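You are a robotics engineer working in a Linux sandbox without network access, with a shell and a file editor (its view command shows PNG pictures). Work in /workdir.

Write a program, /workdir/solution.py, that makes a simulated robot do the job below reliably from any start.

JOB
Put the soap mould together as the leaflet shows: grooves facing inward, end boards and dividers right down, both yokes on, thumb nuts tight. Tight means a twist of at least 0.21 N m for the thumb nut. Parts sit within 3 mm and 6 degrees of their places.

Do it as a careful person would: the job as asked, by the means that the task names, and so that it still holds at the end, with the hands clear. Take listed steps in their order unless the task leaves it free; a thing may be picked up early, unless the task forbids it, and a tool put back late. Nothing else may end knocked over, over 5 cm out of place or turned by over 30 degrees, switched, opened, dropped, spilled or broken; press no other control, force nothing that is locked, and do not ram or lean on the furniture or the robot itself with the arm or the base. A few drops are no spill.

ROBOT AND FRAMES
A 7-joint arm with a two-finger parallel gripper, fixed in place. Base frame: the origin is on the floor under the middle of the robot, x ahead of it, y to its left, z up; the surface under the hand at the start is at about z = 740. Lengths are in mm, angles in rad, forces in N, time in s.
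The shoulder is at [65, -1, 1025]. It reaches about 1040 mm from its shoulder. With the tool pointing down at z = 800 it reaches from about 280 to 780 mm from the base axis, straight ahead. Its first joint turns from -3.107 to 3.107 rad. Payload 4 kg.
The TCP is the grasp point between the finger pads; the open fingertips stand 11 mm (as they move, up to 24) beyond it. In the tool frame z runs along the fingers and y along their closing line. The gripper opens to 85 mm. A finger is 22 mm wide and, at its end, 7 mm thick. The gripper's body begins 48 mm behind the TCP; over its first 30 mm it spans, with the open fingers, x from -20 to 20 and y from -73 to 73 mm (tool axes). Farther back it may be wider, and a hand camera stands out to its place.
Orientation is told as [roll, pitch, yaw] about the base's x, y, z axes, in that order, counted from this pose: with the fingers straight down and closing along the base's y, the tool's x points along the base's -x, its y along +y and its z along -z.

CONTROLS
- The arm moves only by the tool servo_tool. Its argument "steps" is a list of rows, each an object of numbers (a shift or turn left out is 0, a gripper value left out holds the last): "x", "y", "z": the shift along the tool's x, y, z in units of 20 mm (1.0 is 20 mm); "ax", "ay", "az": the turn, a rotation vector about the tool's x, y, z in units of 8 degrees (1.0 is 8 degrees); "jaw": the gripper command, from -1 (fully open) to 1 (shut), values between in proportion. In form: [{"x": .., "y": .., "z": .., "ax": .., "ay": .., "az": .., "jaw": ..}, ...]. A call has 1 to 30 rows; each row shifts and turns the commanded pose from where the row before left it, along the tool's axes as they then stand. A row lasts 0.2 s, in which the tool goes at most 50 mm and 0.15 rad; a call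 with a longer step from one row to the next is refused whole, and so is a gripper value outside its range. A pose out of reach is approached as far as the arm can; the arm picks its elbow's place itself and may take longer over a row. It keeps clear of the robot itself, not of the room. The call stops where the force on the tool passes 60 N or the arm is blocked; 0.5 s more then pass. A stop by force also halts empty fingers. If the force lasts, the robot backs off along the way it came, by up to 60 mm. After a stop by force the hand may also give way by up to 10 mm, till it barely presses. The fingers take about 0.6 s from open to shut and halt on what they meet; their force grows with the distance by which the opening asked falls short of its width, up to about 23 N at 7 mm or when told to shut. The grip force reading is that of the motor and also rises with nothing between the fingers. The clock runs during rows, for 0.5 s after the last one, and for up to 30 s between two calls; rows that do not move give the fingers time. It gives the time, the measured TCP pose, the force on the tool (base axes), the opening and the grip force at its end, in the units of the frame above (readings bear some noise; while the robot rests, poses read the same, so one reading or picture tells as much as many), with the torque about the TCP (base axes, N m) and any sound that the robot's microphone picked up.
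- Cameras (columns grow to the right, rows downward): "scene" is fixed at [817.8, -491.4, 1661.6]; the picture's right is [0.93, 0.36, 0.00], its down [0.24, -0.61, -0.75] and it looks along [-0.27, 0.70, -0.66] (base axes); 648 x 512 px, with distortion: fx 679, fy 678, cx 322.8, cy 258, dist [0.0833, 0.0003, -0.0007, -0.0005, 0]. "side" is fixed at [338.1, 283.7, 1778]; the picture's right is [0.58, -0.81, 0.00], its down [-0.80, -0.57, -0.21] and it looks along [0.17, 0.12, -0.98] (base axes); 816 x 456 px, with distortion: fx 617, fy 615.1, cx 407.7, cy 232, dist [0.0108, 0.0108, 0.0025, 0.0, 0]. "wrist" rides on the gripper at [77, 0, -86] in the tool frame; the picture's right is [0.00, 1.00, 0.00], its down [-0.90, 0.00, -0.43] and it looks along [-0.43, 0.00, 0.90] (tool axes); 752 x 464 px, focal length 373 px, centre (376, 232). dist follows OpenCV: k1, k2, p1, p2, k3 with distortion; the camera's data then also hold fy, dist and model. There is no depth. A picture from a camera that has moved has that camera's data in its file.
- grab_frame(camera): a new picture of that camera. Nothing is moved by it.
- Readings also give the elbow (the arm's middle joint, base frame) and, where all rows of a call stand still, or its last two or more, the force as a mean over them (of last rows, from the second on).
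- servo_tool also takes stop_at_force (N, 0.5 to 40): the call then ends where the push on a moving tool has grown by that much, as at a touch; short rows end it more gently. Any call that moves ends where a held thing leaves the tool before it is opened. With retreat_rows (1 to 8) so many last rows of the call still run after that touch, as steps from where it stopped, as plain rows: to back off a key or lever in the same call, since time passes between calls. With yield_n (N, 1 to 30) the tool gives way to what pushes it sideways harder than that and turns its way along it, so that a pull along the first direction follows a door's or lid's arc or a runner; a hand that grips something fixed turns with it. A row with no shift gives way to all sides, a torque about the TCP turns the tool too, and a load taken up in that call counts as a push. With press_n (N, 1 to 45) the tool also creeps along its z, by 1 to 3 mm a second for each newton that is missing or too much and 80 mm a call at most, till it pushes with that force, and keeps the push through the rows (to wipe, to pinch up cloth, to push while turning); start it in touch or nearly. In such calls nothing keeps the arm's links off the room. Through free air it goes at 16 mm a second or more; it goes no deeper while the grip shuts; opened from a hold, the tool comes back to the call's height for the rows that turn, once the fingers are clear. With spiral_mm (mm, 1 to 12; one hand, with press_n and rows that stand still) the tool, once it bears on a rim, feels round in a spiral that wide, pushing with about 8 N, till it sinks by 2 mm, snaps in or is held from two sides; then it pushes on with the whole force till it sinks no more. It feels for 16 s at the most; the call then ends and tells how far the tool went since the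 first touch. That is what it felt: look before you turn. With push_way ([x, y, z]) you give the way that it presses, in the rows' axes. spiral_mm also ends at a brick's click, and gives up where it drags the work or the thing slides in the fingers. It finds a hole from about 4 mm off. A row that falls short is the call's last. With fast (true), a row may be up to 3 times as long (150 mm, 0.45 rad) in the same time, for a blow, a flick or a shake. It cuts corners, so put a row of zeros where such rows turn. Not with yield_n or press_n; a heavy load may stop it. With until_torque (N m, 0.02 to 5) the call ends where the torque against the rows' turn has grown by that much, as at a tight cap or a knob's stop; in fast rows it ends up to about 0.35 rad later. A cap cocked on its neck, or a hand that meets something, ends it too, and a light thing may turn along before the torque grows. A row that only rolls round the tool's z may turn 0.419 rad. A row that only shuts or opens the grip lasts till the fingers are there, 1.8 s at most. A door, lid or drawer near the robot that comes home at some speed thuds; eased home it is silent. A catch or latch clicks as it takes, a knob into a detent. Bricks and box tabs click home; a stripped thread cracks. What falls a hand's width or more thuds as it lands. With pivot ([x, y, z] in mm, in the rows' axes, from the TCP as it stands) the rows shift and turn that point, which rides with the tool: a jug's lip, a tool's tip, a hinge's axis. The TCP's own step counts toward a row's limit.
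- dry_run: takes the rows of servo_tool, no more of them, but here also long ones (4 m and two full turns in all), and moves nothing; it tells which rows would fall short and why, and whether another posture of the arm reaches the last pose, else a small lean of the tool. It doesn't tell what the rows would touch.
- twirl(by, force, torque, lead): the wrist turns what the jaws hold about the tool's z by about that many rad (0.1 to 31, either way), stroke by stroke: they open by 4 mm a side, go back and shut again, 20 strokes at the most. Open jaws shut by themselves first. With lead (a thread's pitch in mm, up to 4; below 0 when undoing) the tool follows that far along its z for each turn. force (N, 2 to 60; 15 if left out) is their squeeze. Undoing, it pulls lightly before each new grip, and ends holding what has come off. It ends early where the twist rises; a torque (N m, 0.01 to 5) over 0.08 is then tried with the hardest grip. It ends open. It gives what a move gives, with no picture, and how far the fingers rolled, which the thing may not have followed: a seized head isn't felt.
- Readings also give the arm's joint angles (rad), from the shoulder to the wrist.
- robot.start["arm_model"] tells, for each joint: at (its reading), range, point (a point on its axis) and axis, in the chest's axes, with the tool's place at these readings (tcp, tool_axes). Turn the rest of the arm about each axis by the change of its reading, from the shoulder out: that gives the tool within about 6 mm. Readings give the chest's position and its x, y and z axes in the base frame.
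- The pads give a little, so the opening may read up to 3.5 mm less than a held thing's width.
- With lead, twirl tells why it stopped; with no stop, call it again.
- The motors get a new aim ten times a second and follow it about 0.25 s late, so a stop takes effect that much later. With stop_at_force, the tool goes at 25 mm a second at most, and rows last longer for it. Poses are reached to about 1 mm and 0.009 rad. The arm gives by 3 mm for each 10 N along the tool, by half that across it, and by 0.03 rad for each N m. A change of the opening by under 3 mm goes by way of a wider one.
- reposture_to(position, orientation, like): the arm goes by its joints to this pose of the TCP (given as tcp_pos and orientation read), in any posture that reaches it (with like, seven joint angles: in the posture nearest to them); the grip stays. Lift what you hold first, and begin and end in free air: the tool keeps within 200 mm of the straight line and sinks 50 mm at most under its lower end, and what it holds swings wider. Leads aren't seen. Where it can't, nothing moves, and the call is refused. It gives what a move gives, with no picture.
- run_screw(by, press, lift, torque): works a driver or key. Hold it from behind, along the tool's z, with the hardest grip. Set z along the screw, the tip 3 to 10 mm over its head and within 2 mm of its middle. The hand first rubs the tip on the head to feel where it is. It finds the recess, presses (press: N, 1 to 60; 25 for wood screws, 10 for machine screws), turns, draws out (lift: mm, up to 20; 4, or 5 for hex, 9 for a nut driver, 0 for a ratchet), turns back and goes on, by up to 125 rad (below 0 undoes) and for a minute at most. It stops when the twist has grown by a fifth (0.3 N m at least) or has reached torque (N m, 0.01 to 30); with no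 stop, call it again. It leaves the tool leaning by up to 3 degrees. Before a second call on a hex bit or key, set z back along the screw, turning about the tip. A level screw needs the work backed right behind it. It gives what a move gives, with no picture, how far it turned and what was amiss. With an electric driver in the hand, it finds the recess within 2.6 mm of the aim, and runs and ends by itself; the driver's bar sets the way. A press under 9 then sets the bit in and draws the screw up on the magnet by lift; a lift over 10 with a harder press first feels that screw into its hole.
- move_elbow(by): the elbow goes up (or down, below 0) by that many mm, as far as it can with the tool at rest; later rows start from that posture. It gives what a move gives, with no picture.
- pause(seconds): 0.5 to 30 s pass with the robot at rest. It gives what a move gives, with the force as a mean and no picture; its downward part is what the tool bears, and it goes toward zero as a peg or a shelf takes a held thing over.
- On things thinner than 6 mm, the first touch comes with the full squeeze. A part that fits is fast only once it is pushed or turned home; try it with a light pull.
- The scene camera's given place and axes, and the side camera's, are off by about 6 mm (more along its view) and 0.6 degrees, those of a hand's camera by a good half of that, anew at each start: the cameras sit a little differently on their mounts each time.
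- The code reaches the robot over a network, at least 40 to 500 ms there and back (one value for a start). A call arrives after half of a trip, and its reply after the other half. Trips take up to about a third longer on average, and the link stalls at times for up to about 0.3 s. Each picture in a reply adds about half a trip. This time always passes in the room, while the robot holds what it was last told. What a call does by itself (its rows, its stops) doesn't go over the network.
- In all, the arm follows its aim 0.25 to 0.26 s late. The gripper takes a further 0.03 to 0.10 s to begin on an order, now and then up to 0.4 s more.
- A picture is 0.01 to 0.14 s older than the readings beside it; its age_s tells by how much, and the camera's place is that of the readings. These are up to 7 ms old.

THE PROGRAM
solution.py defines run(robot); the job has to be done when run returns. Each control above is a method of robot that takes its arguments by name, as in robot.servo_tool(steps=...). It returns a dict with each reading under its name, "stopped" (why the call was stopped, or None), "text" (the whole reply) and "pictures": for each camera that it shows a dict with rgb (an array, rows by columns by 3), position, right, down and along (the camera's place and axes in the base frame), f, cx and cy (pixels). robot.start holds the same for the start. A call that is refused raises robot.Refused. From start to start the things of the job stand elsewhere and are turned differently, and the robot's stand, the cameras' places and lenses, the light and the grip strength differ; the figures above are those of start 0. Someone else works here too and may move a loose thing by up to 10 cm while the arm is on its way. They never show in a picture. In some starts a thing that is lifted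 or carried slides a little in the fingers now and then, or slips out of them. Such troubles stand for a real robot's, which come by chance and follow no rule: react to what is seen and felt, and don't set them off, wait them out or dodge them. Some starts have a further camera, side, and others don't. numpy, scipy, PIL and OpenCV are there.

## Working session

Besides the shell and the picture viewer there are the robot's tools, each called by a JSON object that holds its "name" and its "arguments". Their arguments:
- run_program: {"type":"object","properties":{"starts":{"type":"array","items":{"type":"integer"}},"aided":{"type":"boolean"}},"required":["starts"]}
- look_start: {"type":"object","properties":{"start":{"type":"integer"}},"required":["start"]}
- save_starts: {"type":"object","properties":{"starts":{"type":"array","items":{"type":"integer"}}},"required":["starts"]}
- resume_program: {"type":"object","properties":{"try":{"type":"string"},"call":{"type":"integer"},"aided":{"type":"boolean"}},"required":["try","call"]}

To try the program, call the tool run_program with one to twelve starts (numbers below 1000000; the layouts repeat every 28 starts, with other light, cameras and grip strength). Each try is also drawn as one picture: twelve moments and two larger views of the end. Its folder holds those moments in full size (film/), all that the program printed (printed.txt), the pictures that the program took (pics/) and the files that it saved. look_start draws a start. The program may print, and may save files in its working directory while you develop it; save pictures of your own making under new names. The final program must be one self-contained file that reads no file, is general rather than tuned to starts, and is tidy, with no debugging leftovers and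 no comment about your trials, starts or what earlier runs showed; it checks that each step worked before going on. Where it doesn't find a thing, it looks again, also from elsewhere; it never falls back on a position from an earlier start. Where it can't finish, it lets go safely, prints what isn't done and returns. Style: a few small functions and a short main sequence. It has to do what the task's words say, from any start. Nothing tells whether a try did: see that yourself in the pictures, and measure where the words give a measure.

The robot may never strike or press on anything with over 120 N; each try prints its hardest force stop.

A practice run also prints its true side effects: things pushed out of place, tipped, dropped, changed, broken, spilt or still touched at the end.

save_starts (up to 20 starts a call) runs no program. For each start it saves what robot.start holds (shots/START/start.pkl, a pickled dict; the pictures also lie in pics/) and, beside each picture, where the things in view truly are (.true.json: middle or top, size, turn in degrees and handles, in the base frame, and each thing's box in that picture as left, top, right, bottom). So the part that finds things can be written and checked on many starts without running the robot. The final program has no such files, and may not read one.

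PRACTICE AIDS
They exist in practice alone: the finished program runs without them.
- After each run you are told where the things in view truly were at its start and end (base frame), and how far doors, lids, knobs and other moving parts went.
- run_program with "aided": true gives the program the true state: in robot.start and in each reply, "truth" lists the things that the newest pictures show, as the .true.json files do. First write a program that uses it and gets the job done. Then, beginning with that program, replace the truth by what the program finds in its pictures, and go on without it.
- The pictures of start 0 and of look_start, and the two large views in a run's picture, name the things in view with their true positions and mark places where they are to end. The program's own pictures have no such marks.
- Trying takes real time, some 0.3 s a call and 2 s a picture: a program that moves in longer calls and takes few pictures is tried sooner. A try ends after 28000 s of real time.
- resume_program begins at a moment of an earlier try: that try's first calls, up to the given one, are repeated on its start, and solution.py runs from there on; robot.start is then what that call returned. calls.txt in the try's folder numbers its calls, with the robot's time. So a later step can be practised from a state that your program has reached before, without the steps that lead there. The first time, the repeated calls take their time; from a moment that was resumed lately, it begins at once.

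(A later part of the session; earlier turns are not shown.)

```bash
cd /workdir; cat src/a_geometry.py src/b_shapes.py src/c_vision.py
```

```text
"""Put the soap mould together: sides, end boards, dividers, yokes, thumb nuts.

Parts are found by fitting edge models to the hand camera's pictures and set in by feel.
Lengths are in mm, angles in rad, forces in N. A pose is a 4 x 4 matrix in the base frame.
"""
import itertools

import cv2
import numpy as np
from numpy.linalg import inv, norm
from scipy.spatial.transform import Rotation

UP = np.array([0.0, 0.0, 1.0])
BENCH = 740.0                    # height of the bench top
RACK = BENCH + 12                # height of the boards that hold the wooden parts
SLOT_Y, SLOT_DEPTH = 36.0, 8.0   # the mould's frame lies in the middle of the base's top face
END_X, DIVIDER_X, STUD_X = 64.1, 21.5, 90.0
STUD_TOP = 72.0
WALL = 55.0                      # height of sides, end boards and dividers
PITCH = 1.25                     # of the studs' thread


class Trouble(Exception):
    """A step did not work."""


# ---------------------------------------------------------------- poses

def pose(at=(0, 0, 0), turn=(0, 0, 0)):
    T = np.eye(4)
    T[:3, :3], T[:3, 3] = cv2.Rodrigues(np.array(turn, float))[0], at
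    return T


def shift(x=0.0, y=0.0, z=0.0):
    return pose((x, y, z))


def spin(x=0.0, y=0.0, z=0.0):
    return pose(turn=(x, y, z))


def placed(T, at):
    """The attitude of T at another point."""
    return shift(*(np.asarray(at) - T[:3, 3])) @ T


def apply(T, points):
    return np.asarray(points, float) @ T[:3, :3].T + T[:3, 3]


def turn_of(T):
    return Rotation.from_matrix(T[:3, :3]).as_rotvec()


def heading(v):
    return np.arctan2(v[1], v[0])


def tilt_of(T):
    return np.arccos(np.clip(T[2, 2], -1, 1))


def wrap(angle):
    return (angle + np.pi) % (2 * np.pi) - np.pi


def unit(v):
    return v / np.maximum(norm(v, axis=-1, keepdims=True), 1e-9)


# ---------------------------------------------------------------- models of the parts

def loop(corners):
    return list(zip(corners, corners[1:] + corners[:1]))


def oblong(x0, x1, y0, y1, z):
    return loop([(x0, y0, z), (x1, y0, z), (x1, y1, z), (x0, y1, z)])


def ring(radius, z, sides=16, x=0.0):
    angles = np.arange(sides) * 2 * np.pi / sides
    return loop([(x + radius * np.cos(a), radius * np.sin(a), z) for a in angles])


def cage(lower, upper):
    """Two outlines and the edges between their corners."""
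    return lower + upper + [(a[0], b[0]) for a, b in zip(lower, upper)]


def prism(outline, top):
    """The convex solid over an outline, as half-spaces (normals, offsets)."""
    a, b = np.array(outline, float).transpose(1, 0, 2)
    normals = unit(np.cross(b - a, UP))
    return np.vstack([normals, UP, -UP]), np.r_[(normals * a).sum(1), top, -a[0, 2]]


def block(x0, x1, y0, y1, z0, z1):
    return prism(oblong(x0, x1, y0, y1, z0), z1)


def dots(lines, step):
    """Points along the lines, and the lines' directions at them."""
    points, ways = [], []
    for a, b in np.array(lines, float):
        count = max(1, round(norm(b - a) / step))
        points += [a + (b - a) * (i + 0.5) / count for i in range(count)]
        ways += [unit(b - a)] * count
    return np.array(points), np.array(ways)


class Shape:
    """A thing's edges and convex solids. Its frame lies in the middle of its top face, x along its length."""

    def __init__(self, name, size, lines, solids, step, pinch=0.0, folds=2):
        self.name, self.size, self.solids = name, np.array(size, float), solids
        self.points, self.ways = dots(lines, step)
        self.middle = np.array([0, 0, -self.size[2] / 2])
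        self.pinch = pinch                                                # how far under the top it is held
        self.alike = [spin(z=2 * np.pi * k / folds) for k in range(folds)]    # turns that leave it as it is


def plate(name, length, width, height, step, pinch=0.0):
    x, y = length / 2, width / 2
    lines = cage(oblong(-x, x, -y, y, -height), oblong(-x, x, -y, y, 0))
    return Shape(name, (length, width, height), lines, [block(-x, x, -y, y, -height, 0)], step, pinch)


def mould_base():
    lines, solids = oblong(-125, 125, -65, 65, 0), [block(-125, 125, -65, 65, -30, 0)]
    for sign in (-1, 1):
        lines += ring(3, STUD_TOP, 12, sign * STUD_X)
        solids.append(prism(ring(4, 0, 8, sign * STUD_X), STUD_TOP))
    return Shape("mould base", (250, 130, 30), lines, solids, 3)


def grooved_side():
    """The grooves face +y."""
    lines = cage(oblong(-105, 105, -6, 2, -WALL), oblong(-105, 105, -6, 2, 0))
    solids = [block(-105, 105, -6, 2, -WALL, 0)]
    cuts = [-105, -END_X - 4.4, -END_X + 4.4, -DIVIDER_X - 2.4, -DIVIDER_X + 2.4]
    cuts += [-x for x in cuts[::-1]]
    for a, b in zip(cuts[::2], cuts[1::2]):
        lines += oblong(a + 1.5, b - 1.5, 2, 6, 0)[1:] + [((a, 6, -WALL), (b, 6, -WALL))]
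        lines += [((x, 6, -WALL), (x, 6, -4)) for x in (a, b)]
        solids += [block(a, b, 2, 6, -WALL, -3), block(a + 1.5, b - 1.5, 2, 6, -WALL, 0)]
    return Shape("grooved side", (210, 12, WALL), lines, solids, 2.5, pinch=20, folds=1)


def clamp_yoke():
    lines = cage(oblong(-52, 52, -11, 11, -10), oblong(-52, 52, -11, 11, 0)) + ring(5, 0) + ring(5, -10)
    solids = [block(-52, 52, -11, 11, -10, 0)]
    for a, b in ((-52, -43), (43, 52)):
        feet = oblong(a, b, -11, 11, -17)
        lines += feet + [(p, (*p[:2], -10)) for p, _ in feet]
        solids.append(block(a, b, -11, 11, -17, -10))
    return Shape("clamp yoke", (104, 22, 17), lines, solids, 2, pinch=5)


def thumb_nut():
    lines = cage(ring(15, -11, 10), ring(15, 0, 10)) + ring(4.5, 0) + ring(8, -15) + ring(4.5, -15)
    solids = [prism(ring(15, -11, 10), 0), prism(ring(8, -15), -11)]
    return Shape("thumb nut", (30, 28.5, 15), lines, solids, 1.5, pinch=5, folds=10)


BASE, SIDE, YOKE, NUT = mould_base(), grooved_side(), clamp_yoke(), thumb_nut()
END, DIVIDER = plate("end board", 67, 8, WALL, 1.5, 7), plate("divider", 67, 4, WALL, 1.5, 18)
LONG_RACK, SQUARE_RACK = plate("rack", 250, 200, 12, 4), plate("rack", 200, 200, 12, 4)


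def reach_of_tips(opening):
    """How far the fingertips stand beyond the TCP; they swing on links of 57 mm."""
    return np.sqrt(57.15 ** 2 - (opening / 2 - 5.4) ** 2) - 32.5


def finger_solids(opening):
    tip, y = reach_of_tips(opening), opening / 2
    boxes = [(12, y, y + 9, tip - 40, tip + 1), (20, y + 3, y + 36, -70, tip - 34)]
    return [block(-x, x, *sorted((s * a, s * b)), z0, z1) for x, a, b, z0, z1 in boxes for s in (-1, 1)]


def hand_points(opening):
    """Points on the outside of the fingers, the gripper and its camera, in the tool frame."""
    tip, y, wide = reach_of_tips(opening), opening / 2, 62 + opening / 8
    cuts = [(11, y, y + 7.5, tip - d) for d in (0, 4, 8)] + [(13, y, y + 12, tip - d) for d in range(14, 40, 5)]
    cuts += [(19, y, y + 26, tip - 48), (20, y, y + 34, tip - 60), (20, 0, wide, -65), (38, 0, wide, -90)]
    half = dots([line for x, a, b, z in cuts for line in oblong(-x, x, a, b, z)], 4)[0]
    half = np.vstack([half, [(x, b, tip) for x in (-11, 11) for b in (y, y + 7.5)]])
    camera = dots(oblong(50, 105, -48, 48, -72) + ring(48, -150) + ring(50, -300), 10)[0]
    return np.vstack([half, half * [1, -1, 1], camera])


def clearance(points, things):
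    """About how far the points stay from the bench and from the things (shape, pose)."""
    room = points[:, 2].min() - BENCH
    for shape, T in things:
        local = apply(inv(T), points)
        room = min([room] + [(local @ normals.T - offsets).max(1).min() for normals, offsets in shape.solids])
    return room


def hidden(points, eye, solids):
    """Which points the solids hide from the eye."""
    out = np.zeros(len(points), bool)
    for normals, offsets in solids:
        room, rate = offsets - 0.15 - points @ normals.T, (eye - points) @ normals.T
        t = room / np.where(np.abs(rate) < 1e-9, 1e-9, rate)
        out |= np.where(rate < 0, t, 0).max(1) < np.where(rate >= 0, t, 1).min(1)
    return out


# ---------------------------------------------------------------- pictures

EYE = shift(76.8, 0, -86.7) @ spin(y=-0.4445) @ spin(z=np.pi / 2)    # the hand camera in the tool frame


class View:
    """A picture with its camera. `mount` corrects the camera's given pose."""

    def __init__(self, picture, mount=np.eye(4), opening=None):
        axes = np.array([picture["right"], picture["down"], picture["along"]]).T
        self.given = pose(picture["position"], Rotation.from_matrix(axes).as_rotvec())
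        self.camera, self.tool = self.given @ mount, self.given @ inv(EYE)
        self.focus = np.array([picture["f"], picture.get("fy", picture["f"])])
        self.centre = np.array([picture["cx"], picture["cy"]])
        self.bulge = picture.get("dist", [0.0])[0]
        self.fingers = [] if opening is None else finger_solids(opening)
        self.rgb = cv2.GaussianBlur(np.float32(picture["rgb"]), (0, 0), 0.7)
        self.slopes = slopes_of(self.rgb)

    def pixels(self, points):
        q = apply(inv(self.camera), points)
        xy = q[..., :2] / np.maximum(q[..., 2:], 1.0)
        return xy * (1 + self.bulge * (xy ** 2).sum(-1, keepdims=True)) * self.focus + self.centre

    def shows(self, points, things=(), margin=4):
        """Which points lie in the picture, clear of the fingers and of the things (shape, pose)."""
        uv = self.pixels(points)
        free = ((uv > margin) & (uv < np.array(self.rgb.shape[1::-1]) - margin)).all(1)
        for solids, T in [(self.fingers, self.tool)] + [(s.solids, T) for s, T in things]:
            free &= ~hidden(apply(inv(T), points), apply(inv(T), self.camera[:3, 3]), solids)
        return free

    def from_above(self, centre, radius, step):
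        """The picture laid on the level plane through centre (columns: x, rows: y), and where it is valid."""
        ticks = np.arange(-radius, radius, step)
        grid = centre + np.stack([*np.meshgrid(ticks, ticks), np.zeros((len(ticks),) * 2)], -1)
        coarse = grid[::4, ::4]
        valid = np.float32(self.shows(coarse.reshape(-1, 3))).reshape(coarse.shape[:2])
        valid = cv2.erode(cv2.resize(valid, grid.shape[:2]), np.ones((5, 5)))
        return sample(self.rgb, self.pixels(grid)), valid, grid


def sample(image, uv):
    return cv2.remap(image, np.float32(uv), None, cv2.INTER_LINEAR, borderMode=cv2.BORDER_REPLICATE)


def slopes_of(image, blur=0.0):
    image = cv2.GaussianBlur(image, (0, 0), blur) if blur else image
    return [cv2.Sobel(image, cv2.CV_32F, *d, scale=1 / 8) for d in ((1, 0), (0, 1))]


def clearness(contrast, half):
    """From 0 to 1, with 0.5 at the contrast `half`."""
    square = np.maximum(contrast, 0) ** 2
    return square / (square + half ** 2)


def match_edges(view, points, ways, reach):
    """For each model point: the edge's normal in the picture, the px to the likeliest edge, its clearness."""
    uv = view.pixels(points)
    along = unit(view.pixels(points + 0.1 * ways) - uv)[:, None]
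    normal = along[..., ::-1] * [-1, 1]
    offsets = np.arange(-2 * reach - 3.5, 2 * reach + 3.6, 0.5)
    spots = uv[:, None] + offsets[:, None] * normal
    gx, gy = (sum(sample(g, spots + k * along) for k in (-1, 1)) / 2 for g in view.slopes)
    slope, askew = (norm(gx * n[..., :1] + gy * n[..., 1:], axis=-1) for n in (normal, along))
    a, b, c = slope[:, 5:-7], slope[:, 6:-6], slope[:, 7:-5]
    where = offsets[6:-6] + 0.25 * np.clip((a - c) / np.minimum(a - 2 * b + c, -1e-6), -1, 1)
    rise = b - np.maximum(np.minimum(slope[:, :-12], slope[:, 12:]), askew[:, 6:-6])    # shadows are soft
    strength = clearness(rise / (sample(view.rgb, spots[:, 6:-6]).mean(-1) + 25), 0.025) * (b >= a) * (b > c)
    best = np.arange(len(uv)), np.argmax(strength * b ** 0.3 * np.exp(-0.5 * (where / reach) ** 2), 1)
    return normal[:, 0], where[best], strength[best]


def visible_edges(shape, T, view, others, floor):
    points = apply(T, shape.points)
    keep = view.shows(points, [(shape, T), *others]) & (points[:, 2] > floor)
    keep &= norm(np.cross(shape.ways @ T[:3, :3].T, unit(points - view.camera[:3, 3])), axis=1) > 0.2
    return shape.points[keep], shape.ways[keep]


def fit(shape, T, views, slack, reaches=(4, 2.5, 1.5, 1), others=(), floor=0.0, calibrate=False):
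    """Refine the pose T until the shape's edges lie on those in the views.

    slack is how far (3 shifts, 3 turns, in the part's frame) the truth may lie from T. With calibrate the
    camera's mount is refined too. Gives the pose and the share of the visible edges that were found."""
    prior = np.diag(1 / np.r_[slack, [4, 4, 4, 0.01, 0.01, 0.01] if calibrate else [1e-6] * 6] ** 2)
    total, found = np.zeros(12), np.zeros(1)
    for reach in np.repeat(reaches, 2):
        lhs, rhs, found = prior.copy(), -prior @ total, []
        for view in views:
            points, ways = visible_edges(shape, T, view, others, floor)
            if len(points) < 5:
                continue
            normal, gap, strength = match_edges(view, apply(T, points), ways @ T[:3, :3].T, reach)
            to_camera = inv(view.camera) @ T
            q = apply(to_camera, points)
            g = np.c_[normal, -(normal * q[:, :2]).sum(1) / q[:, 2]] * view.focus[0] / q[:, 2:]
            h = g @ to_camera[:3, :3]
            rows = np.c_[h, np.cross(points, h), -g, -np.cross(q, g)]
            weight = strength / (1 + (1.5 * gap / reach) ** 2) ** 2 / reach ** 2
            lhs, rhs = lhs + rows.T * weight @ rows, rhs + rows.T @ (weight * gap)
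            found.append(strength * np.exp(-0.5 * (gap / max(1.0, 0.6 * reach)) ** 2))
        if not found:
            return T, 0.0
        step = np.linalg.solve(lhs, rhs)
        total, T = total + step, T @ pose(step[:3], step[3:6])
        for view in views if calibrate else ():
            view.camera = view.camera @ pose(step[6:9], step[9:])
    found = np.concatenate(found)
    return T, found.sum() / (len(found) + 15)


def outline_search(view, centre, radius, lines, yaws, count, step=1.0):
    """The likeliest level poses, at centre's height, of a flat outline in one view."""
    image, valid, grid = view.from_above(centre, radius, step)
    (gx, gy), soft = slopes_of(np.log(image + 12)), slopes_of(np.log(image + 12), 3)
    steep = np.sqrt((gx * gx + gy * gy).sum(-1)) + 1e-6
    sharp = clearness(steep - 1.3 * np.sqrt(np.square(soft).sum((0, -1))), 0.035)
    points, ways = dots(lines, 3.5 * step)
    pad, size, maps = int(norm(points, axis=1).max() / step) + 2, len(grid), []
    for angle in np.arange(16) * np.pi / 16:
        square = norm(gy * np.float32(np.cos(angle)) - gx * np.float32(np.sin(angle)), axis=-1) / steep
        strength = cv2.GaussianBlur(sharp * square ** 12, (0, 0), 0.7) * valid + 0.2 * (1 - valid)
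        maps.append(np.pad(strength, pad, constant_values=0.2))
    hits = []
    for yaw in yaws:
        cells = np.round(apply(spin(z=yaw), points)[:, :2] / step).astype(int) + pad
        kinds = np.round((heading(ways.T) + yaw) * 16 / np.pi).astype(int) % 16
        votes = np.zeros((size, size), np.float32)
        for (x, y), kind in zip(cells, kinds):
            votes += maps[kind][y:y + size, x:x + size]
        peaks = np.argwhere(votes >= np.maximum(cv2.dilate(votes, np.ones((7, 7))), 0.3 * len(points)))
        peaks = peaks[np.argsort(-votes[tuple(peaks.T)])[:count]]
        hits += [(votes[i, j], grid[i, j], yaw) for i, j in peaks]
    poses = []
    for _, at, yaw in sorted(hits, key=lambda hit: -hit[0]):
        if all(norm(at - T[:3, 3]) > 6 * step or abs(np.sin(yaw - heading(T[:, 0]))) > 0.2 for T in poses):
            poses.append(pose(at, (0, 0, yaw)))
            if len(poses) == count:
                break
    return poses


def colour_of(view, points):
    """The median hue (degrees, 0 is red) and saturation at the points."""
    rgb = np.median(sample(view.rgb, view.pixels(points)[None]), 1, keepdims=True)
    hue, saturation, _ = cv2.cvtColor(np.float32(rgb / 255), cv2.COLOR_RGB2HSV)[0, 0]
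    return (hue + 180) % 360 - 180, saturation
```

```bash
cd /workdir; cat src/d_arm.py src/e_find.py src/f_handle.py
```

```text
# ---------------------------------------------------------------- the arm

SHOULDER = np.array([60.0, 0.0, 1025.0])
UPPER_ARM, FOREARM, WRIST = 420.8, 314.4, 309.5
STRETCH = 722.0                  # from the shoulder to the wrist at most
DOWN = spin(y=np.pi)             # the tool's attitude at orientation [0, 0, 0]
CLEAR = BENCH + 115              # the mould and its parts are lower than this


def hand_pose(at, side, lean=0.0):
    """Fingers down at a point, the camera toward the heading `side`, the wrist leaning away from it."""
    return pose(at, (0, 0, side + np.pi)) @ DOWN @ spin(y=lean)


def bearing(at):
    return heading(np.asarray(at)[:2] - SHOULDER[:2])


def stretch_and_bend(T):
    """The distance from the shoulder to the wrist, and the wrist's bend with the elbow up."""
    arm = T[:3, 3] - WRIST * T[:3, 2] - SHOULDER
    stretch = norm(arm)
    cos = min(1.0, (stretch ** 2 + FOREARM ** 2 - UPPER_ARM ** 2) / (2 * FOREARM * stretch))
    forearm = cos * arm / stretch - np.sqrt(1 - cos ** 2) * unit(UP - arm[2] * arm / stretch ** 2)
    return stretch, np.arccos(np.clip(forearm @ T[:3, 2], -1, 1))


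def within_reach(T):
    """T, drawn toward the robot as far as need be."""
    while stretch_and_bend(T)[0] > STRETCH and norm((T[:3, 3] - SHOULDER)[:2]) > 300:
        T = shift(*(3 * unit((SHOULDER - T[:3, 3]) * [1, 1, 0]))) @ T
    return T


def swing_and_roll(T):
    """The tool's lean from straight down, and its camera's heading counted from straight away from the robot."""
    axis = np.array([T[1, 2], -T[0, 2], 0])
    swing = unit(axis) * np.arctan2(norm(axis), -T[2, 2])
    return swing, wrap(heading(spin(*-swing) @ T[:, 0]) - bearing(T[:3, 3]))


def strain(T):
    """How awkward a pose of the tool is for the arm; infinite where it can't be had."""
    (swing, roll), (stretch, bend) = swing_and_roll(T), stretch_and_bend(shift(z=30) @ T)
    if stretch > STRETCH or not 0.3 < bend < 1.95 or abs(roll) > 2.5 or norm(swing) > 1.05:
        return np.inf
    return 5 * swing @ swing + 0.15 * roll ** 2 + max(0.0, stretch + 20 - STRETCH) / 20


def path_rows(start, goal, stride):
    """Rows along a straight line, eased at both ends. The camera never swings past the last joint's stop."""
    (swing0, roll0), (swing1, roll1) = swing_and_roll(start), swing_and_roll(goal)
    way, side = goal[:3, 3] - start[:3, 3], bearing(start[:3, 3]) + roll0
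    roll = wrap(bearing(goal[:3, 3]) - bearing(start[:3, 3])) + roll1 - roll0
    count = int(max(norm(way) / stride, (abs(roll) + norm(swing1 - swing0)) / min(0.14, stride / 100))) + 1
    shares = np.r_[0.3, 0.7, np.ones(count - 1), 0.7, 0.3] if count > 1 else np.ones(1)
    rows, last = [], start
    for s in np.cumsum(shares) / shares.sum():
        T = pose(start[:3, 3] + s * way, swing0 + s * (swing1 - swing0)) @ hand_pose((0, 0, 0), side + s * roll)
        step, last = inv(last) @ T, T
        values = np.r_[step[:3, 3] / 20, turn_of(step) / np.radians(8)]
        rows.append(dict(zip(("x", "y", "z", "ax", "ay", "az"), map(float, values))))
    return rows


class Arm:
    """The robot, with its last reading, its commanded pose, its camera's mount and what it holds."""

    def __init__(self, robot):
        self.robot, self.mount = robot, np.eye(4)
        self.load, self.held, self.grip_width = None, np.eye(4), 0.0    # held: the load's pose in the tool frame
        self.take(robot.start, halted=True)

    def take(self, reading, halted=False):
        self.reading, self.opening = reading, reading["gripper_width"]
        self.tool = pose(reading["tcp_pos"], Rotation.from_euler("xyz", reading["orientation"]).as_rotvec()) @ DOWN
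        if halted or reading["stopped"]:
            self.aim = self.tool
        if self.load and (self.opening < self.grip_width - 2.5 or "left the tool" in str(reading["stopped"])):
            name, self.load = self.load.name, None
            raise Trouble("the %s slipped out of the fingers" % name)

    def move(self, goal, stride=45.0, rest=0, **options):
        """Go straight to the goal. Tells whether the arm went the whole way."""
        rows = path_rows(self.aim, goal, stride) + [{"x": 0.0}] * rest
        self.aim = goal
        for first in range(0, len(rows), 30):
            self.take(self.robot.servo_tool(steps=rows[first:first + 30], **options))
            if self.reading["stopped"]:
                return False
        return True

    def settle(self, goal):
        """Go to a goal nearby and take out what the arm is off by."""
        self.move(goal, 10, rest=1)
        for _ in range(2):
            error = inv(self.tool) @ goal
            if norm(error[:3, 3]) > 0.8 or norm(turn_of(error)) > 0.008:
                self.move(self.aim @ pose(0.6 * error[:3, 3], 0.6 * turn_of(error)), rest=1)

    def grip(self, opening):
        """Set the opening, letting go of any load; 0 shuts with all the force."""
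        self.load = None
        self.take(self.robot.servo_tool(steps=[{"jaw": float(np.clip(1 - opening / 42.5, -1, 1))}]))

    def lifted(self, T):
        """T, raised till the hand and its load are clear of everything on the bench."""
        points = [hand_points(self.opening)] + ([apply(self.held, self.load.points)] if self.load else [])
        return shift(z=max(0.0, CLEAR - apply(T, np.vstack(points))[:, 2].min())) @ T

    def travel(self, goal):
        """Go up, across and down to the goal."""
        way = [within_reach(self.lifted(T)) for T in (self.aim, goal)] + [goal]
        for leg, T in enumerate(way):
            if norm(T - self.aim) > 0.01 and not self.move(T, rest=1):
                raise Trouble("the arm was stopped on its way: %s" % self.reading["stopped"])
            if leg == 1 and abs(self.reading["joint angles"][2]) > 0.7:
                self.take(self.robot.move_elbow(by=300))

    def view(self):
        picture = self.robot.grab_frame(camera="wrist")["pictures"]["wrist"]
        return View(picture, self.mount, self.opening)

    def look(self, target, distance, side, lean=0.0):
        """Take a picture of the target from that far or more, with the camera toward the heading `side`."""
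        side = bearing(target) + np.clip(wrap(side - bearing(target)), -2.3, 2.3)
        for lean in np.arange(lean, 0.6, 0.1):
            T = hand_pose((0, 0, 0), side, lean)
            sight = (T @ EYE)[:3, :3] @ unit(np.array([0, -0.1, 1]))
            T = shift(*(target - (T @ EYE)[:3, 3] - distance * sight)) @ T
            T = shift(*(sight * (self.lifted(T) - T)[2, 3] / sight[2])) @ T
            if norm(within_reach(T) - T) < 30 or abs(wrap(side - bearing(target))) > 1.2:
                break
        self.travel(within_reach(T))
        return self.view()


# ---------------------------------------------------------------- finding things

def peaks_of(image, grid, least, apart):
    """The grid's points at the image's peaks, highest first."""
    peaks = np.argwhere(image >= np.maximum(cv2.dilate(image, np.ones((apart, apart))), least))
    return [grid[i, j] for i, j in sorted(peaks, key=lambda peak: -image[tuple(peak)])]


def brown_patches(views):
    """Places at the height of the base's top that look brown in the views."""
    total = 0
    for view in views:
        image, valid, grid = view.from_above(np.array([0, 0, BENCH + 30]), 900, 5.0)
        red, green, blue = cv2.split(image)
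        brown = np.clip((red / (green + 3) - 1.2) / 0.3, 0, 1) * (green > 0.85 * blue) * valid
        total += np.maximum(cv2.GaussianBlur(brown, (0, 0), 9) - 1.3 * cv2.GaussianBlur(brown, (0, 0), 25), 0)
    return peaks_of(total * (np.abs(norm(grid[..., :2], axis=-1) - 580) < 200), grid, 0.1, 41)


def base_near(arm, place):
    """The base's pose, with y pointing away from the robot, or None. Calibrates the camera's mount on it."""
    views = [arm.look(place, 330, bearing(place), 0.3)]
    slack, yaws = [10, 10, 1, 1e-4, 1e-4, 0.05], np.radians(np.arange(0, 180, 1.5))
    for T in outline_search(views[0], place, 180, oblong(-125, 125, -65, 65, 0), yaws, 1, 2.0):
        if fit(BASE, T, views, [10, 10, 5, 0.01, 0.01, 0.05], (6, 4, 2, 1))[1] < 0.5:
            return None
        T = T @ spin(z=np.pi * (T[:2, 1] @ T[:2, 3] < 0))
        views += [arm.look(T[:3, 3], 240, heading(T[:, 1]) + turn) for turn in (-np.pi / 2, 0, np.pi / 2)]
        T, score = fit(BASE, T, views, slack, (12, 8, 5, 3, 2, 1, 1), calibrate=True)
        if score > 0.65:
            arm.mount = inv(views[0].given) @ views[0].camera
            return T


def find_base(arm):
    views = [View(picture) for picture in arm.robot.start["pictures"].values()]
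    for turn in (0.0, -0.8, 0.8, None):
        for place in brown_patches(views)[:2]:
            T = base_near(arm, place)
            if T is not None:
                return T
        if turn is not None:
            arm.travel(hand_pose(apply(spin(z=turn), [380, 0, BENCH + 350]), turn, 0.6))
            views = [arm.view(), View(arm.robot.grab_frame(camera="scene")["pictures"]["scene"])]
    raise Trouble("the mould base was not found")


def best_fit(shape, guesses, views, slack, reaches, others=()):
    floor = RACK + 1 if shape.size[2] == WALL and guesses[0][2, 2] > 0.9 else 0.0    # its foot is in a slot
    return max((fit(shape, T, views, slack, reaches, others, floor) for T in guesses), key=lambda result: result[1])


def lying(shape, level, attitude):
    """The pose of a shape in that attitude, with the middle of its box at the level pose."""
    return level @ attitude @ shift(*-shape.middle)


def middle_of(shape, T):
    return apply(T, shape.middle)


def spot(shape, view, centre, others):
    """Likely poses of the shape round about the centre, the best first."""
    found = []
    for attitude, top in RESTS[shape]:
        x, y, z = np.abs(attitude[:3, :3]) @ shape.size / 2
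        step = 2.0 if y > 60 else 1.0
        yaws = np.arange(0, np.pi, 1.6 * step / x)
        for level in outline_search(view, np.r_[centre[:2], top], 220, oblong(-x, x, -y, y, 0), yaws, 16, step):
            guesses = [lying(shape, level @ pose((0, 0, -z), (0, 0, turn)), attitude) for turn in (0, np.pi)]
            found.append(best_fit(shape, guesses, [view], [4, 4, 2, 0.01, 0.01, 0.05], (3, 2, 1), others))
    return sorted(found, key=lambda result: -result[1])


def examine(arm, shape, T, others):
    """Look at a part from two sides. Gives its pose and how well it fits."""
    at = middle_of(shape, T)
    views = [arm.look(at, 190, bearing(at) + turn) for turn in (-0.8, 0.8)]
    guesses = [T @ spin(z=turn) for turn in (0, np.pi)]
    return best_fit(shape, guesses, views, [4, 4, 3, 0.05, 0.05, 0.05], (6, 4, 2, 1), others)


RESTS = {shape: [(np.eye(4), RACK - SLOT_DEPTH + WALL)] for shape in (SIDE, END, DIVIDER)}
STATIONS = [(-280, -50), (270, -50), (0, -170), (-280, -200), (270, -200)]


def find(arm, shape, mould, built):
    """The pose of a loose part of that shape."""
    side = -1 if shape in (SIDE, YOKE) else 1
    for x, y in sorted(STATIONS, key=lambda station: -side * np.sign(station[0])):
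        centre = apply(mould, [x, y, 0])
        view = arm.look(centre, 330, heading(mould[:, 1]), 0.3)
        for T, score in spot(shape, view, centre, built)[:3]:
            if score > 0.5 and all(norm(T[:3, 3] - seat[:3, 3]) > 10 for _, seat in built):
                T, score = examine(arm, shape, T, built)
                note("examined", shape.name, show(T), score)
                if score > 0.66:
                    return T
    raise Trouble("no loose %s was found" % shape.name)


# ---------------------------------------------------------------- handling parts

def grasps_of(shape):
    """(cost, tool pose in the part's frame) for the grasps across its width that leave its underside free."""
    tip = reach_of_tips(shape.size[1])
    for side, lean, (over, cost) in itertools.product(np.arange(max(2, len(shape.alike))), np.arange(-0.9, 0.91, 0.1),
                                                      ((8, 0), (5, 0.6), (3, 1.5), (1, 4))):
        heading_ = side * 2 * np.pi / max(2, len(shape.alike))
        yield cost, hand_pose((0, 0, -shape.pinch), heading_, lean) @ shift(z=over - tip)


def choose_grasp(shape, T, seats, built, others):
    """The best (grasp, seat) for taking the part at T to one of the seats, or None."""
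    options = []
    for cost, grasp in grasps_of(shape):
        cost += strain(T @ grasp)
        if cost < np.inf:
            seat = min((seat @ turn for seat in seats for turn in shape.alike), key=lambda S: strain(S @ grasp))
            options.append((cost + strain(seat @ grasp), grasp, seat))
    best, choice = np.inf, None
    wide, narrow = hand_points(shape.size[1] + 12), hand_points(shape.size[1] + 3)
    for cost, grasp, seat in sorted(options, key=lambda option: option[0]):
        if cost >= best:
            break
        rooms = np.array([clearance(apply(T @ grasp, wide), built + others),
                          clearance(apply(seat @ grasp, narrow), built)])
        cost += np.maximum(3 - rooms, 0).sum()
        if rooms.min() > 0 and cost < best:
            best, choice = cost, (grasp, seat)
    return choice


def pick_up(arm, shape, T, grasp, built):
    """Take the part at T, after a last look from close by."""
    width = abs(grasp[:3, 1]) @ shape.size
    arm.travel(T @ grasp @ shift(z=-55))
    slack = [3, 3, 1, 0.01, 0.01, 0.02]
    T, score = best_fit(shape, [T], [arm.view()], slack, (6, 4, 2, 1), built)
    note("  hover", show(T), score)
    if score < 0.5:
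        raise Trouble("the %s is not where it was seen" % shape.name)
    arm.grip(width + 12)
    arm.settle(T @ grasp @ shift(z=-shape.pinch - 14))
    if not arm.move(T @ grasp, 5, stop_at_force=6) and norm((T @ grasp - arm.tool)[:3, 3]) > 3:
        arm.move(arm.aim @ shift(z=-40), 20)
        raise Trouble("the fingers met something beside the %s" % shape.name)
    arm.grip(0)
    note("  gripped", brief(arm.reading))
    if not -3.5 < arm.opening - width < 2:
        arm.grip(width + 12)
        arm.move(arm.aim @ shift(z=-40), 20)
        raise Trouble("the fingers missed the %s" % shape.name)
    arm.load, arm.held, arm.grip_width = shape, inv(arm.tool) @ T, arm.opening
    arm.held = placed(arm.held, arm.held[:3, 3] * [1, 0, 1])
    arm.move(shift(z=20) @ arm.aim, 8)


def check_hold(arm):
    """Measure anew how the load sits between the fingers."""
    guesses = [arm.tool @ shift(z=slide) @ arm.held @ spin(y=turn) for slide in (0, 6) for turn in (0, -0.15, 0.15)]
    T, score = max((fit(arm.load, T, [view], [3, 0.5, 3, 0.003, 0.06, 0.003], (8, 5, 3, 2, 1))
                    for view in [arm.view()] for T in guesses), key=lambda result: result[1])
    change = inv(arm.tool @ arm.held) @ T
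    note("  hold", change[:3, 3], turn_of(change) * 100, round(score, 2))
    if score > 0.4:
        arm.held = inv(arm.tool) @ T


def lower_into(arm, seat, depth):
    """Set the load into its seat by feel; it first meets the mould `depth` above the seat."""
    arm.travel(shift(z=depth + 15) @ seat @ inv(arm.held))
    check_hold(arm)
    goal = seat @ inv(arm.held)
    for x, y in ((0, 0), (0, 1.2), (0, -1.2), (1.5, 0), (-1.5, 0), (1.5, 1.5), (-1.5, -1.5), (1.5, -1.5), (-1.5, 1.5)):
        arm.settle(seat @ shift(x, y, depth + 3) @ inv(arm.held))
        for force in (5, 9):
            arm.move(shift(z=goal[2, 3] - 4 - arm.tool[2, 3]) @ arm.aim, 4, stop_at_force=force)
            gap = arm.tool[2, 3] - goal[2, 3]
            note("  lowered", (x, y), force, (inv(seat) @ arm.tool @ arm.held)[:3, 3], arm.reading["force"])
            if gap < 2.5:
                return
    raise Trouble("the %s does not go in" % arm.load.name)


def let_go(arm):
    arm.grip(arm.grip_width + 5)
    arm.move(arm.aim @ shift(z=-45), 15)


def seated(arm, shape, seat, built):
    """Whether pictures show the part in its seat."""
    arm.grip(85)
    views = [arm.look(seat[:3, 3], 190, bearing(seat[:3, 3]) + turn) for turn in (-0.7, 0.7)]
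    T, score = fit(shape, seat, views, [3, 3, 4, 0.05, 0.05, 0.05], (8, 5, 3, 2, 1), built, BENCH + 31)
    error = inv(seat) @ T
    note("  seated", error[:3, 3], turn_of(error) * 100, round(score, 2))
    return score > 0.5 and norm(error[:3, 3]) < 2.5 and norm(turn_of(error)) < 0.08
```

```bash
cd /workdir; cat dev/ex7.py dev/ex6.py dev/rec.py dev/build.sh dev/dbg.py
```

```text
LOG=open('notes.txt','w')
def note(*a): print(*a,file=LOG,flush=True)
def tpose(t): return pose(t['centre'],(0,0,np.radians(t['yaw'])))@shift(z=t['size'][2]/2)
@wrapped
def run(robot):
    arm=Arm(robot); mould=find_base(arm); built=[(BASE,mould)]; note('base',show(mould))
    for shape,S,depth in ((SIDE,shift(0,-SLOT_Y,WALL-SLOT_DEPTH),SLOT_DEPTH),(END,pose((END_X,0,WALL),(0,0,np.pi/2)),WALL-SLOT_DEPTH),(DIVIDER,pose((DIVIDER_X,0,WALL),(0,0,np.pi/2)),WALL-SLOT_DEPTH)):
        seats=[mould@spin(z=k)@S for k in (0,np.pi)]
        for attempt in range(4):
            if not seats: break
            try:
                arm.grip(85)
                T=find(arm,shape,mould,built)
                grasp,seat=choose_grasp(shape,T,seats,built,[])
                note('  grasp',grasp[:3,3],grasp[:3,2],grasp[:3,0],len(robot.log))
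                pick_up(arm,shape,T,grasp,built)
                lower_into(arm,seat,depth); let_go(arm)
                if not seated(arm,shape,seat,built): print('not seated',shape.name)
                built.append((shape,seat)); seats=[s for s in seats if norm((s-seat)[:3,3])>5]
            except Trouble as e:
                print('trouble',e,len(robot.log),brief(arm.reading)); note('TROUBLE',e)
                if arm.load: return
    arm.grip(85); note('survey',len(robot.log)); seen={}
    for u,name in ((-280,'clamp yoke'),(270,'thumb nut')):
        arm.look(apply(mould,[u,-70,0]),330,heading(mould[:,1]),.3)
        for t in truth(robot.log[-1][2],name):
            at=np.array(t['centre'])
            for turn in (-.8,.8): arm.look(at,190,bearing(at)+turn)
    pickle.dump((arm.mount,mould),open('cal.pkl','wb'))
LOG=open('notes.txt','w')
def note(*a): print(*a,file=LOG,flush=True)
def tpose(t): return pose(t['centre'],(0,0,np.radians(t['yaw'])))@shift(z=t['size'][2]/2)
def settle(a,goal):
    for _ in range(4):
        e=inv(a.tool)@goal
        note('   settle',e[:3,3],turn_of(e)*100)
        if norm(e[:3,3])<0.3 and norm(turn_of(e))<0.005: return
        a.move(a.aim@e,rest=1)
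def pick(a,shape,T,depth,side,op):
    G=hand_pose((0,0,24-depth),side)
    a.travel(shift(z=60)@T@G,CLEAR+30); a.grip(op)
    v=a.view(); T1,sc=fit(shape,T,[v],[3,3,.5,.005,.005,.03],(8,5,3,2,1),floor=RACK+1)
    note('pick',shape.name,show(T),'->',show(T1),sc); T=T1
    a.move(T@G,stride=20,rest=1); note('  at',brief(a.reading))
    a.grip(0); note('  grip',brief(a.reading))
    held=inv(a.tool)@T
    a.move(shift(z=20)@a.aim,stride=10); note('  up',brief(a.reading))
    a.move(shift(z=CLEAR+shape.size[2]-T[2,3]-20)@a.aim)
    return held
def inhand(a,shape,held):
    v=a.view()
    H=held.copy(); H[1,3]=0
    T1,sc=fit(shape,a.tool@H,[v],[3,.5,3,.005,.05,.005],(8,5,3,2,1))
    h=inv(a.tool)@T1; note('  inhand',held[:3,3],'->',h[:3,3],turn_of(inv(held)@h)*100,round(sc,2))
    return h
def place(a,shape,held,seat,entry,op):
    a.travel(shift(z=entry+15)@seat@inv(held),a.aim[2,3])
    held=inhand(a,shape,held)
    g=shift(z=entry+3)@seat@inv(held); a.move(g,stride=10,rest=1); settle(a,g)
    f0=a.force
    ok=a.move(shift(z=-entry-9)@a.aim,stride=4,stop_at_force=4)
    note('  down',brief(a.reading),'rel',(inv(seat)@a.tool@held)[:3,3],a.force-f0)
    a.view()
    a.grip(op); note('  open',brief(a.reading))
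    a.move(shift(z=60)@a.aim,stride=20,rest=1)
    v=a.view(); T1,sc=fit(shape,seat,[v],[2,2,3,.02,.02,.02],(8,5,3,2,1),floor=771)
    note('  result',(inv(seat)@T1)[:3,3],turn_of(inv(seat)@T1)*100,sc,[ (t['centre'],t['yaw'],t['tilt']) for t in truth(a.robot.log[-1][2],shape.name)])
    return T1
B=np.array([[-0.7074849009253702, 0.7067284591405821, 1.8434554975082465e-06, 481.63366715197736], [-0.706728459115883, -0.7074849008729865, -1.0603356888291728e-05, -356.531155107848], [-6.1894771454615036e-06, -8.804537360794585e-06, 0.9999999999420854, 769.7803496947296], [0.0, 0.0, 0.0, 1.0]])
M=np.array([[0.9999825029959251, -0.0008824619321937961, 0.005849355771640029, -0.44389175581386553], [0.0008920349187611078, 0.9999982668610229, -0.0016341813408344023, -0.7025328623026894], [-0.005847903531069859, 0.0016393705771572703, 0.9999815570741303, 4.756496675822291], [0.0, 0.0, 0.0, 1.0]])

@wrapped
def run(robot):
    a=Arm(robot); a.mount=M; out=heading(B[:,1])
    for u in (-110,0,110):
        c=apply(B,[u,290,110]); T=hand_pose((0,0,0),out,0.0)@spin(y=1.2)
        T=shift(*(c-apply(T@EYE,[0,0,150])))@T
        a.travel(within_reach(T),980); a.view()
    a.move(hand_pose(B[:3,3]+[0,0,200],out))
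    for (x,y,z,yaw),s in zip(((726,-31.5,761.5,177),(588,-154,769,-124.5)),(-1,1)):
        T=pose((x,y,z),(0,0,np.radians(yaw))); side=0 if abs(wrap(heading(T[:,0])-bearing(T[:3,3])))<1.57 else np.pi
        seat=B@shift(s*STUD_X,0,57)@spin(z=np.pi/2+side)
        held=pick(a,YOKE,T,8,side,40)
        place(a,YOKE,held,seat,25,27)
    for (x,y,z,yaw),s in zip(((302,-426,767,-3),(224,-520,767,-144)),(-1,1)):
        T=pose((x,y,z),(0,0,np.radians(yaw))); side=np.round(wrap(bearing(T[:3,3])-heading(T[:,0]))/(np.pi/5))*np.pi/5
        held=pick(a,NUT,T,9,side,46)
        seat=B@shift(s*STUD_X,0,72+15)@spin(z=np.pi/2-side)
        a.travel(shift(z=15)@seat@inv(held),a.aim[2,3]); held=inhand(a,NUT,held)
        g=shift(z=3)@seat@inv(held); a.move(g,stride=10,rest=1); settle(a,g)
        a.move(shift(z=-20)@a.aim,stride=4,stop_at_force=4)
        note('  down',brief(a.reading),'rel',(inv(seat)@a.tool@held)[:3,3]); a.view()
        for i in range(5):
            r=robot.twirl(by=25.,lead=PITCH,torque=0.26); a.take(r,True)
            note('twirl',r['text'],[k for k in r]); a.view(); note(truth(robot.log[-1][2],'thumb nut'))
            if r['stopped'] or 'twist' in r['text']: break
        a.move(shift(z=60)@a.aim,stride=20,rest=1); a.view()


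# ================= development only
import pickle, traceback
np.set_printoptions(suppress=True, linewidth=170, precision=2)
class Rec:
    def __init__(s, robot): s._r=robot; s.start=robot.start; s.Refused=robot.Refused; s.log=[('start',{},robot.start)]
    def __getattr__(s, name):
        def call(*a, **k):
            r=getattr(s._r,name)(*a,**k); s.log.append((name,k,r)); return r
        return call
    def save(s): pickle.dump(s.log,open('log.pkl','wb'))
def truth(r,name): return [t for t in r.get('truth',[]) if t['name']==name]
def show(T): return f"{T[:3,3].round(1)} yaw {np.degrees(heading(T[:,0])):.1f} z {T[:3,2].round(3)}"
def brief(r): return ' '.join(f"{k[:5]}={r.get(k)}" for k in ('time','tcp_pos','force','wrist_torque','gripper_width','grip_force','stopped'))
def wrapped(body):
    def run(robot):
        rec=Rec(robot)
        try: body(rec)
        except Exception: traceback.print_exc(file=__import__('sys').stdout)
        finally: rec.save()
    return run
#!/bin/bash
cd /workdir; cat src/*.py dev/rec.py dev/$1.py > solution.py; python3 -c "import ast;ast.parse(open('solution.py').read())"
import sys, pickle, glob, time, os
import numpy as np, cv2
np.set_printoptions(suppress=True, linewidth=170, precision=2)
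def load(upto='z'):
    src=''.join(open(f).read() for f in sorted(glob.glob('/workdir/src/*.py')) if os.path.basename(f)[0]<=upto)
    g={}; exec(compile(src,'all.py','exec'),g); open('/workdir/tmp/all.py','w').write(src); return g
globals().update({k:v for k,v in load().items() if not k.startswith('__')})
def draw(view, things, scale=2, others=(), floor=0., crop=None, gain=1.3):
    im=np.clip(view.rgb[...,::-1]*gain,0,255).astype(np.uint8)
    im=cv2.resize(im,None,fx=scale,fy=scale,interpolation=cv2.INTER_CUBIC)
    alluv=[]
    for s,T in things:
        P,_=visible_edges(s,T,view,others,floor)
        if not len(P): continue
        uv=(view.pixels(apply(T,P))+.5)*scale-.5; alluv.append(uv)
        for u in uv: cv2.circle(im,(int(round(u[0]*8)),int(round(u[1]*8))),8,(255,255,0),-1,cv2.LINE_AA,3)
    if crop and alluv:
        c=np.vstack(alluv); c=(c.min(0)+c.max(0))/2
        im=cv2.getRectSubPix(im,crop,(float(round(c[0])),float(round(c[1]))))
    return im
def show(T): return f"{T[:3,3].round(1)} yaw {np.degrees(heading(T[:,0])):.1f} z {T[:3,2].round(3)}"
from mont import mont
def loadlog(path): return pickle.load(open(path if path.endswith('pkl') else f'/workdir/runs/{path}/log.pkl','rb'))
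def views_of(log,mount=np.eye(4)):
    out=[]; op=85
    for name,k,r in log:
        op=r.get('gripper_width',op)
        if name=='grab_frame' and k['camera']=='wrist': out.append(View(r['pictures']['wrist'],mount,op))
    return out
def truths(log):
    seen={}
    for name,k,r in log:
        for t in r.get('truth',[]): seen[(t['name'],tuple(t['centre']))]=t
    return list(seen.values())
def tool_of(r): return pose(r["tcp_pos"], Rotation.from_euler("xyz", r["orientation"]).as_rotvec()) @ DOWN
def calls(log,lo,hi):
    for i,(n,k,r) in enumerate(log[:hi]):
        if i>=lo: print(i,n[:5],len(k.get('steps',[])),{a:b for a,b in k.items() if a not in('steps','camera')} or '',r.get('tcp_pos',''),r.get('gripper_width',''),r.get('grip_force',''),r.get('force',''),r.get('wrist_torque',''),str(r.get('stopped') or '')[:50])
def view_at(log,i,m):
    op=[r['gripper_width'] for n,k,r in log[:i+1] if 'gripper_width' in r][-1]
    return View(log[i][2]['pictures']['wrist'],m,op)
def tr(log,i,name): return [(t['centre'],t['yaw'],t['tilt']) for t in log[i][2].get('truth',[]) if t['name']==name]
def recal(log):
    V=views_of(log)[:4]; b=[t for t in truths(log) if t['name']=='mould base'][0]
    B,sc=fit(BASE,pose(b['centre'][:2]+[770],(0,0,np.radians(b['yaw']))),V,[10,10,1,1e-4,1e-4,.05],(12,8,5,3,2,1,1),calibrate=True)
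    return inv(V[1].given)@V[1].camera,B
```

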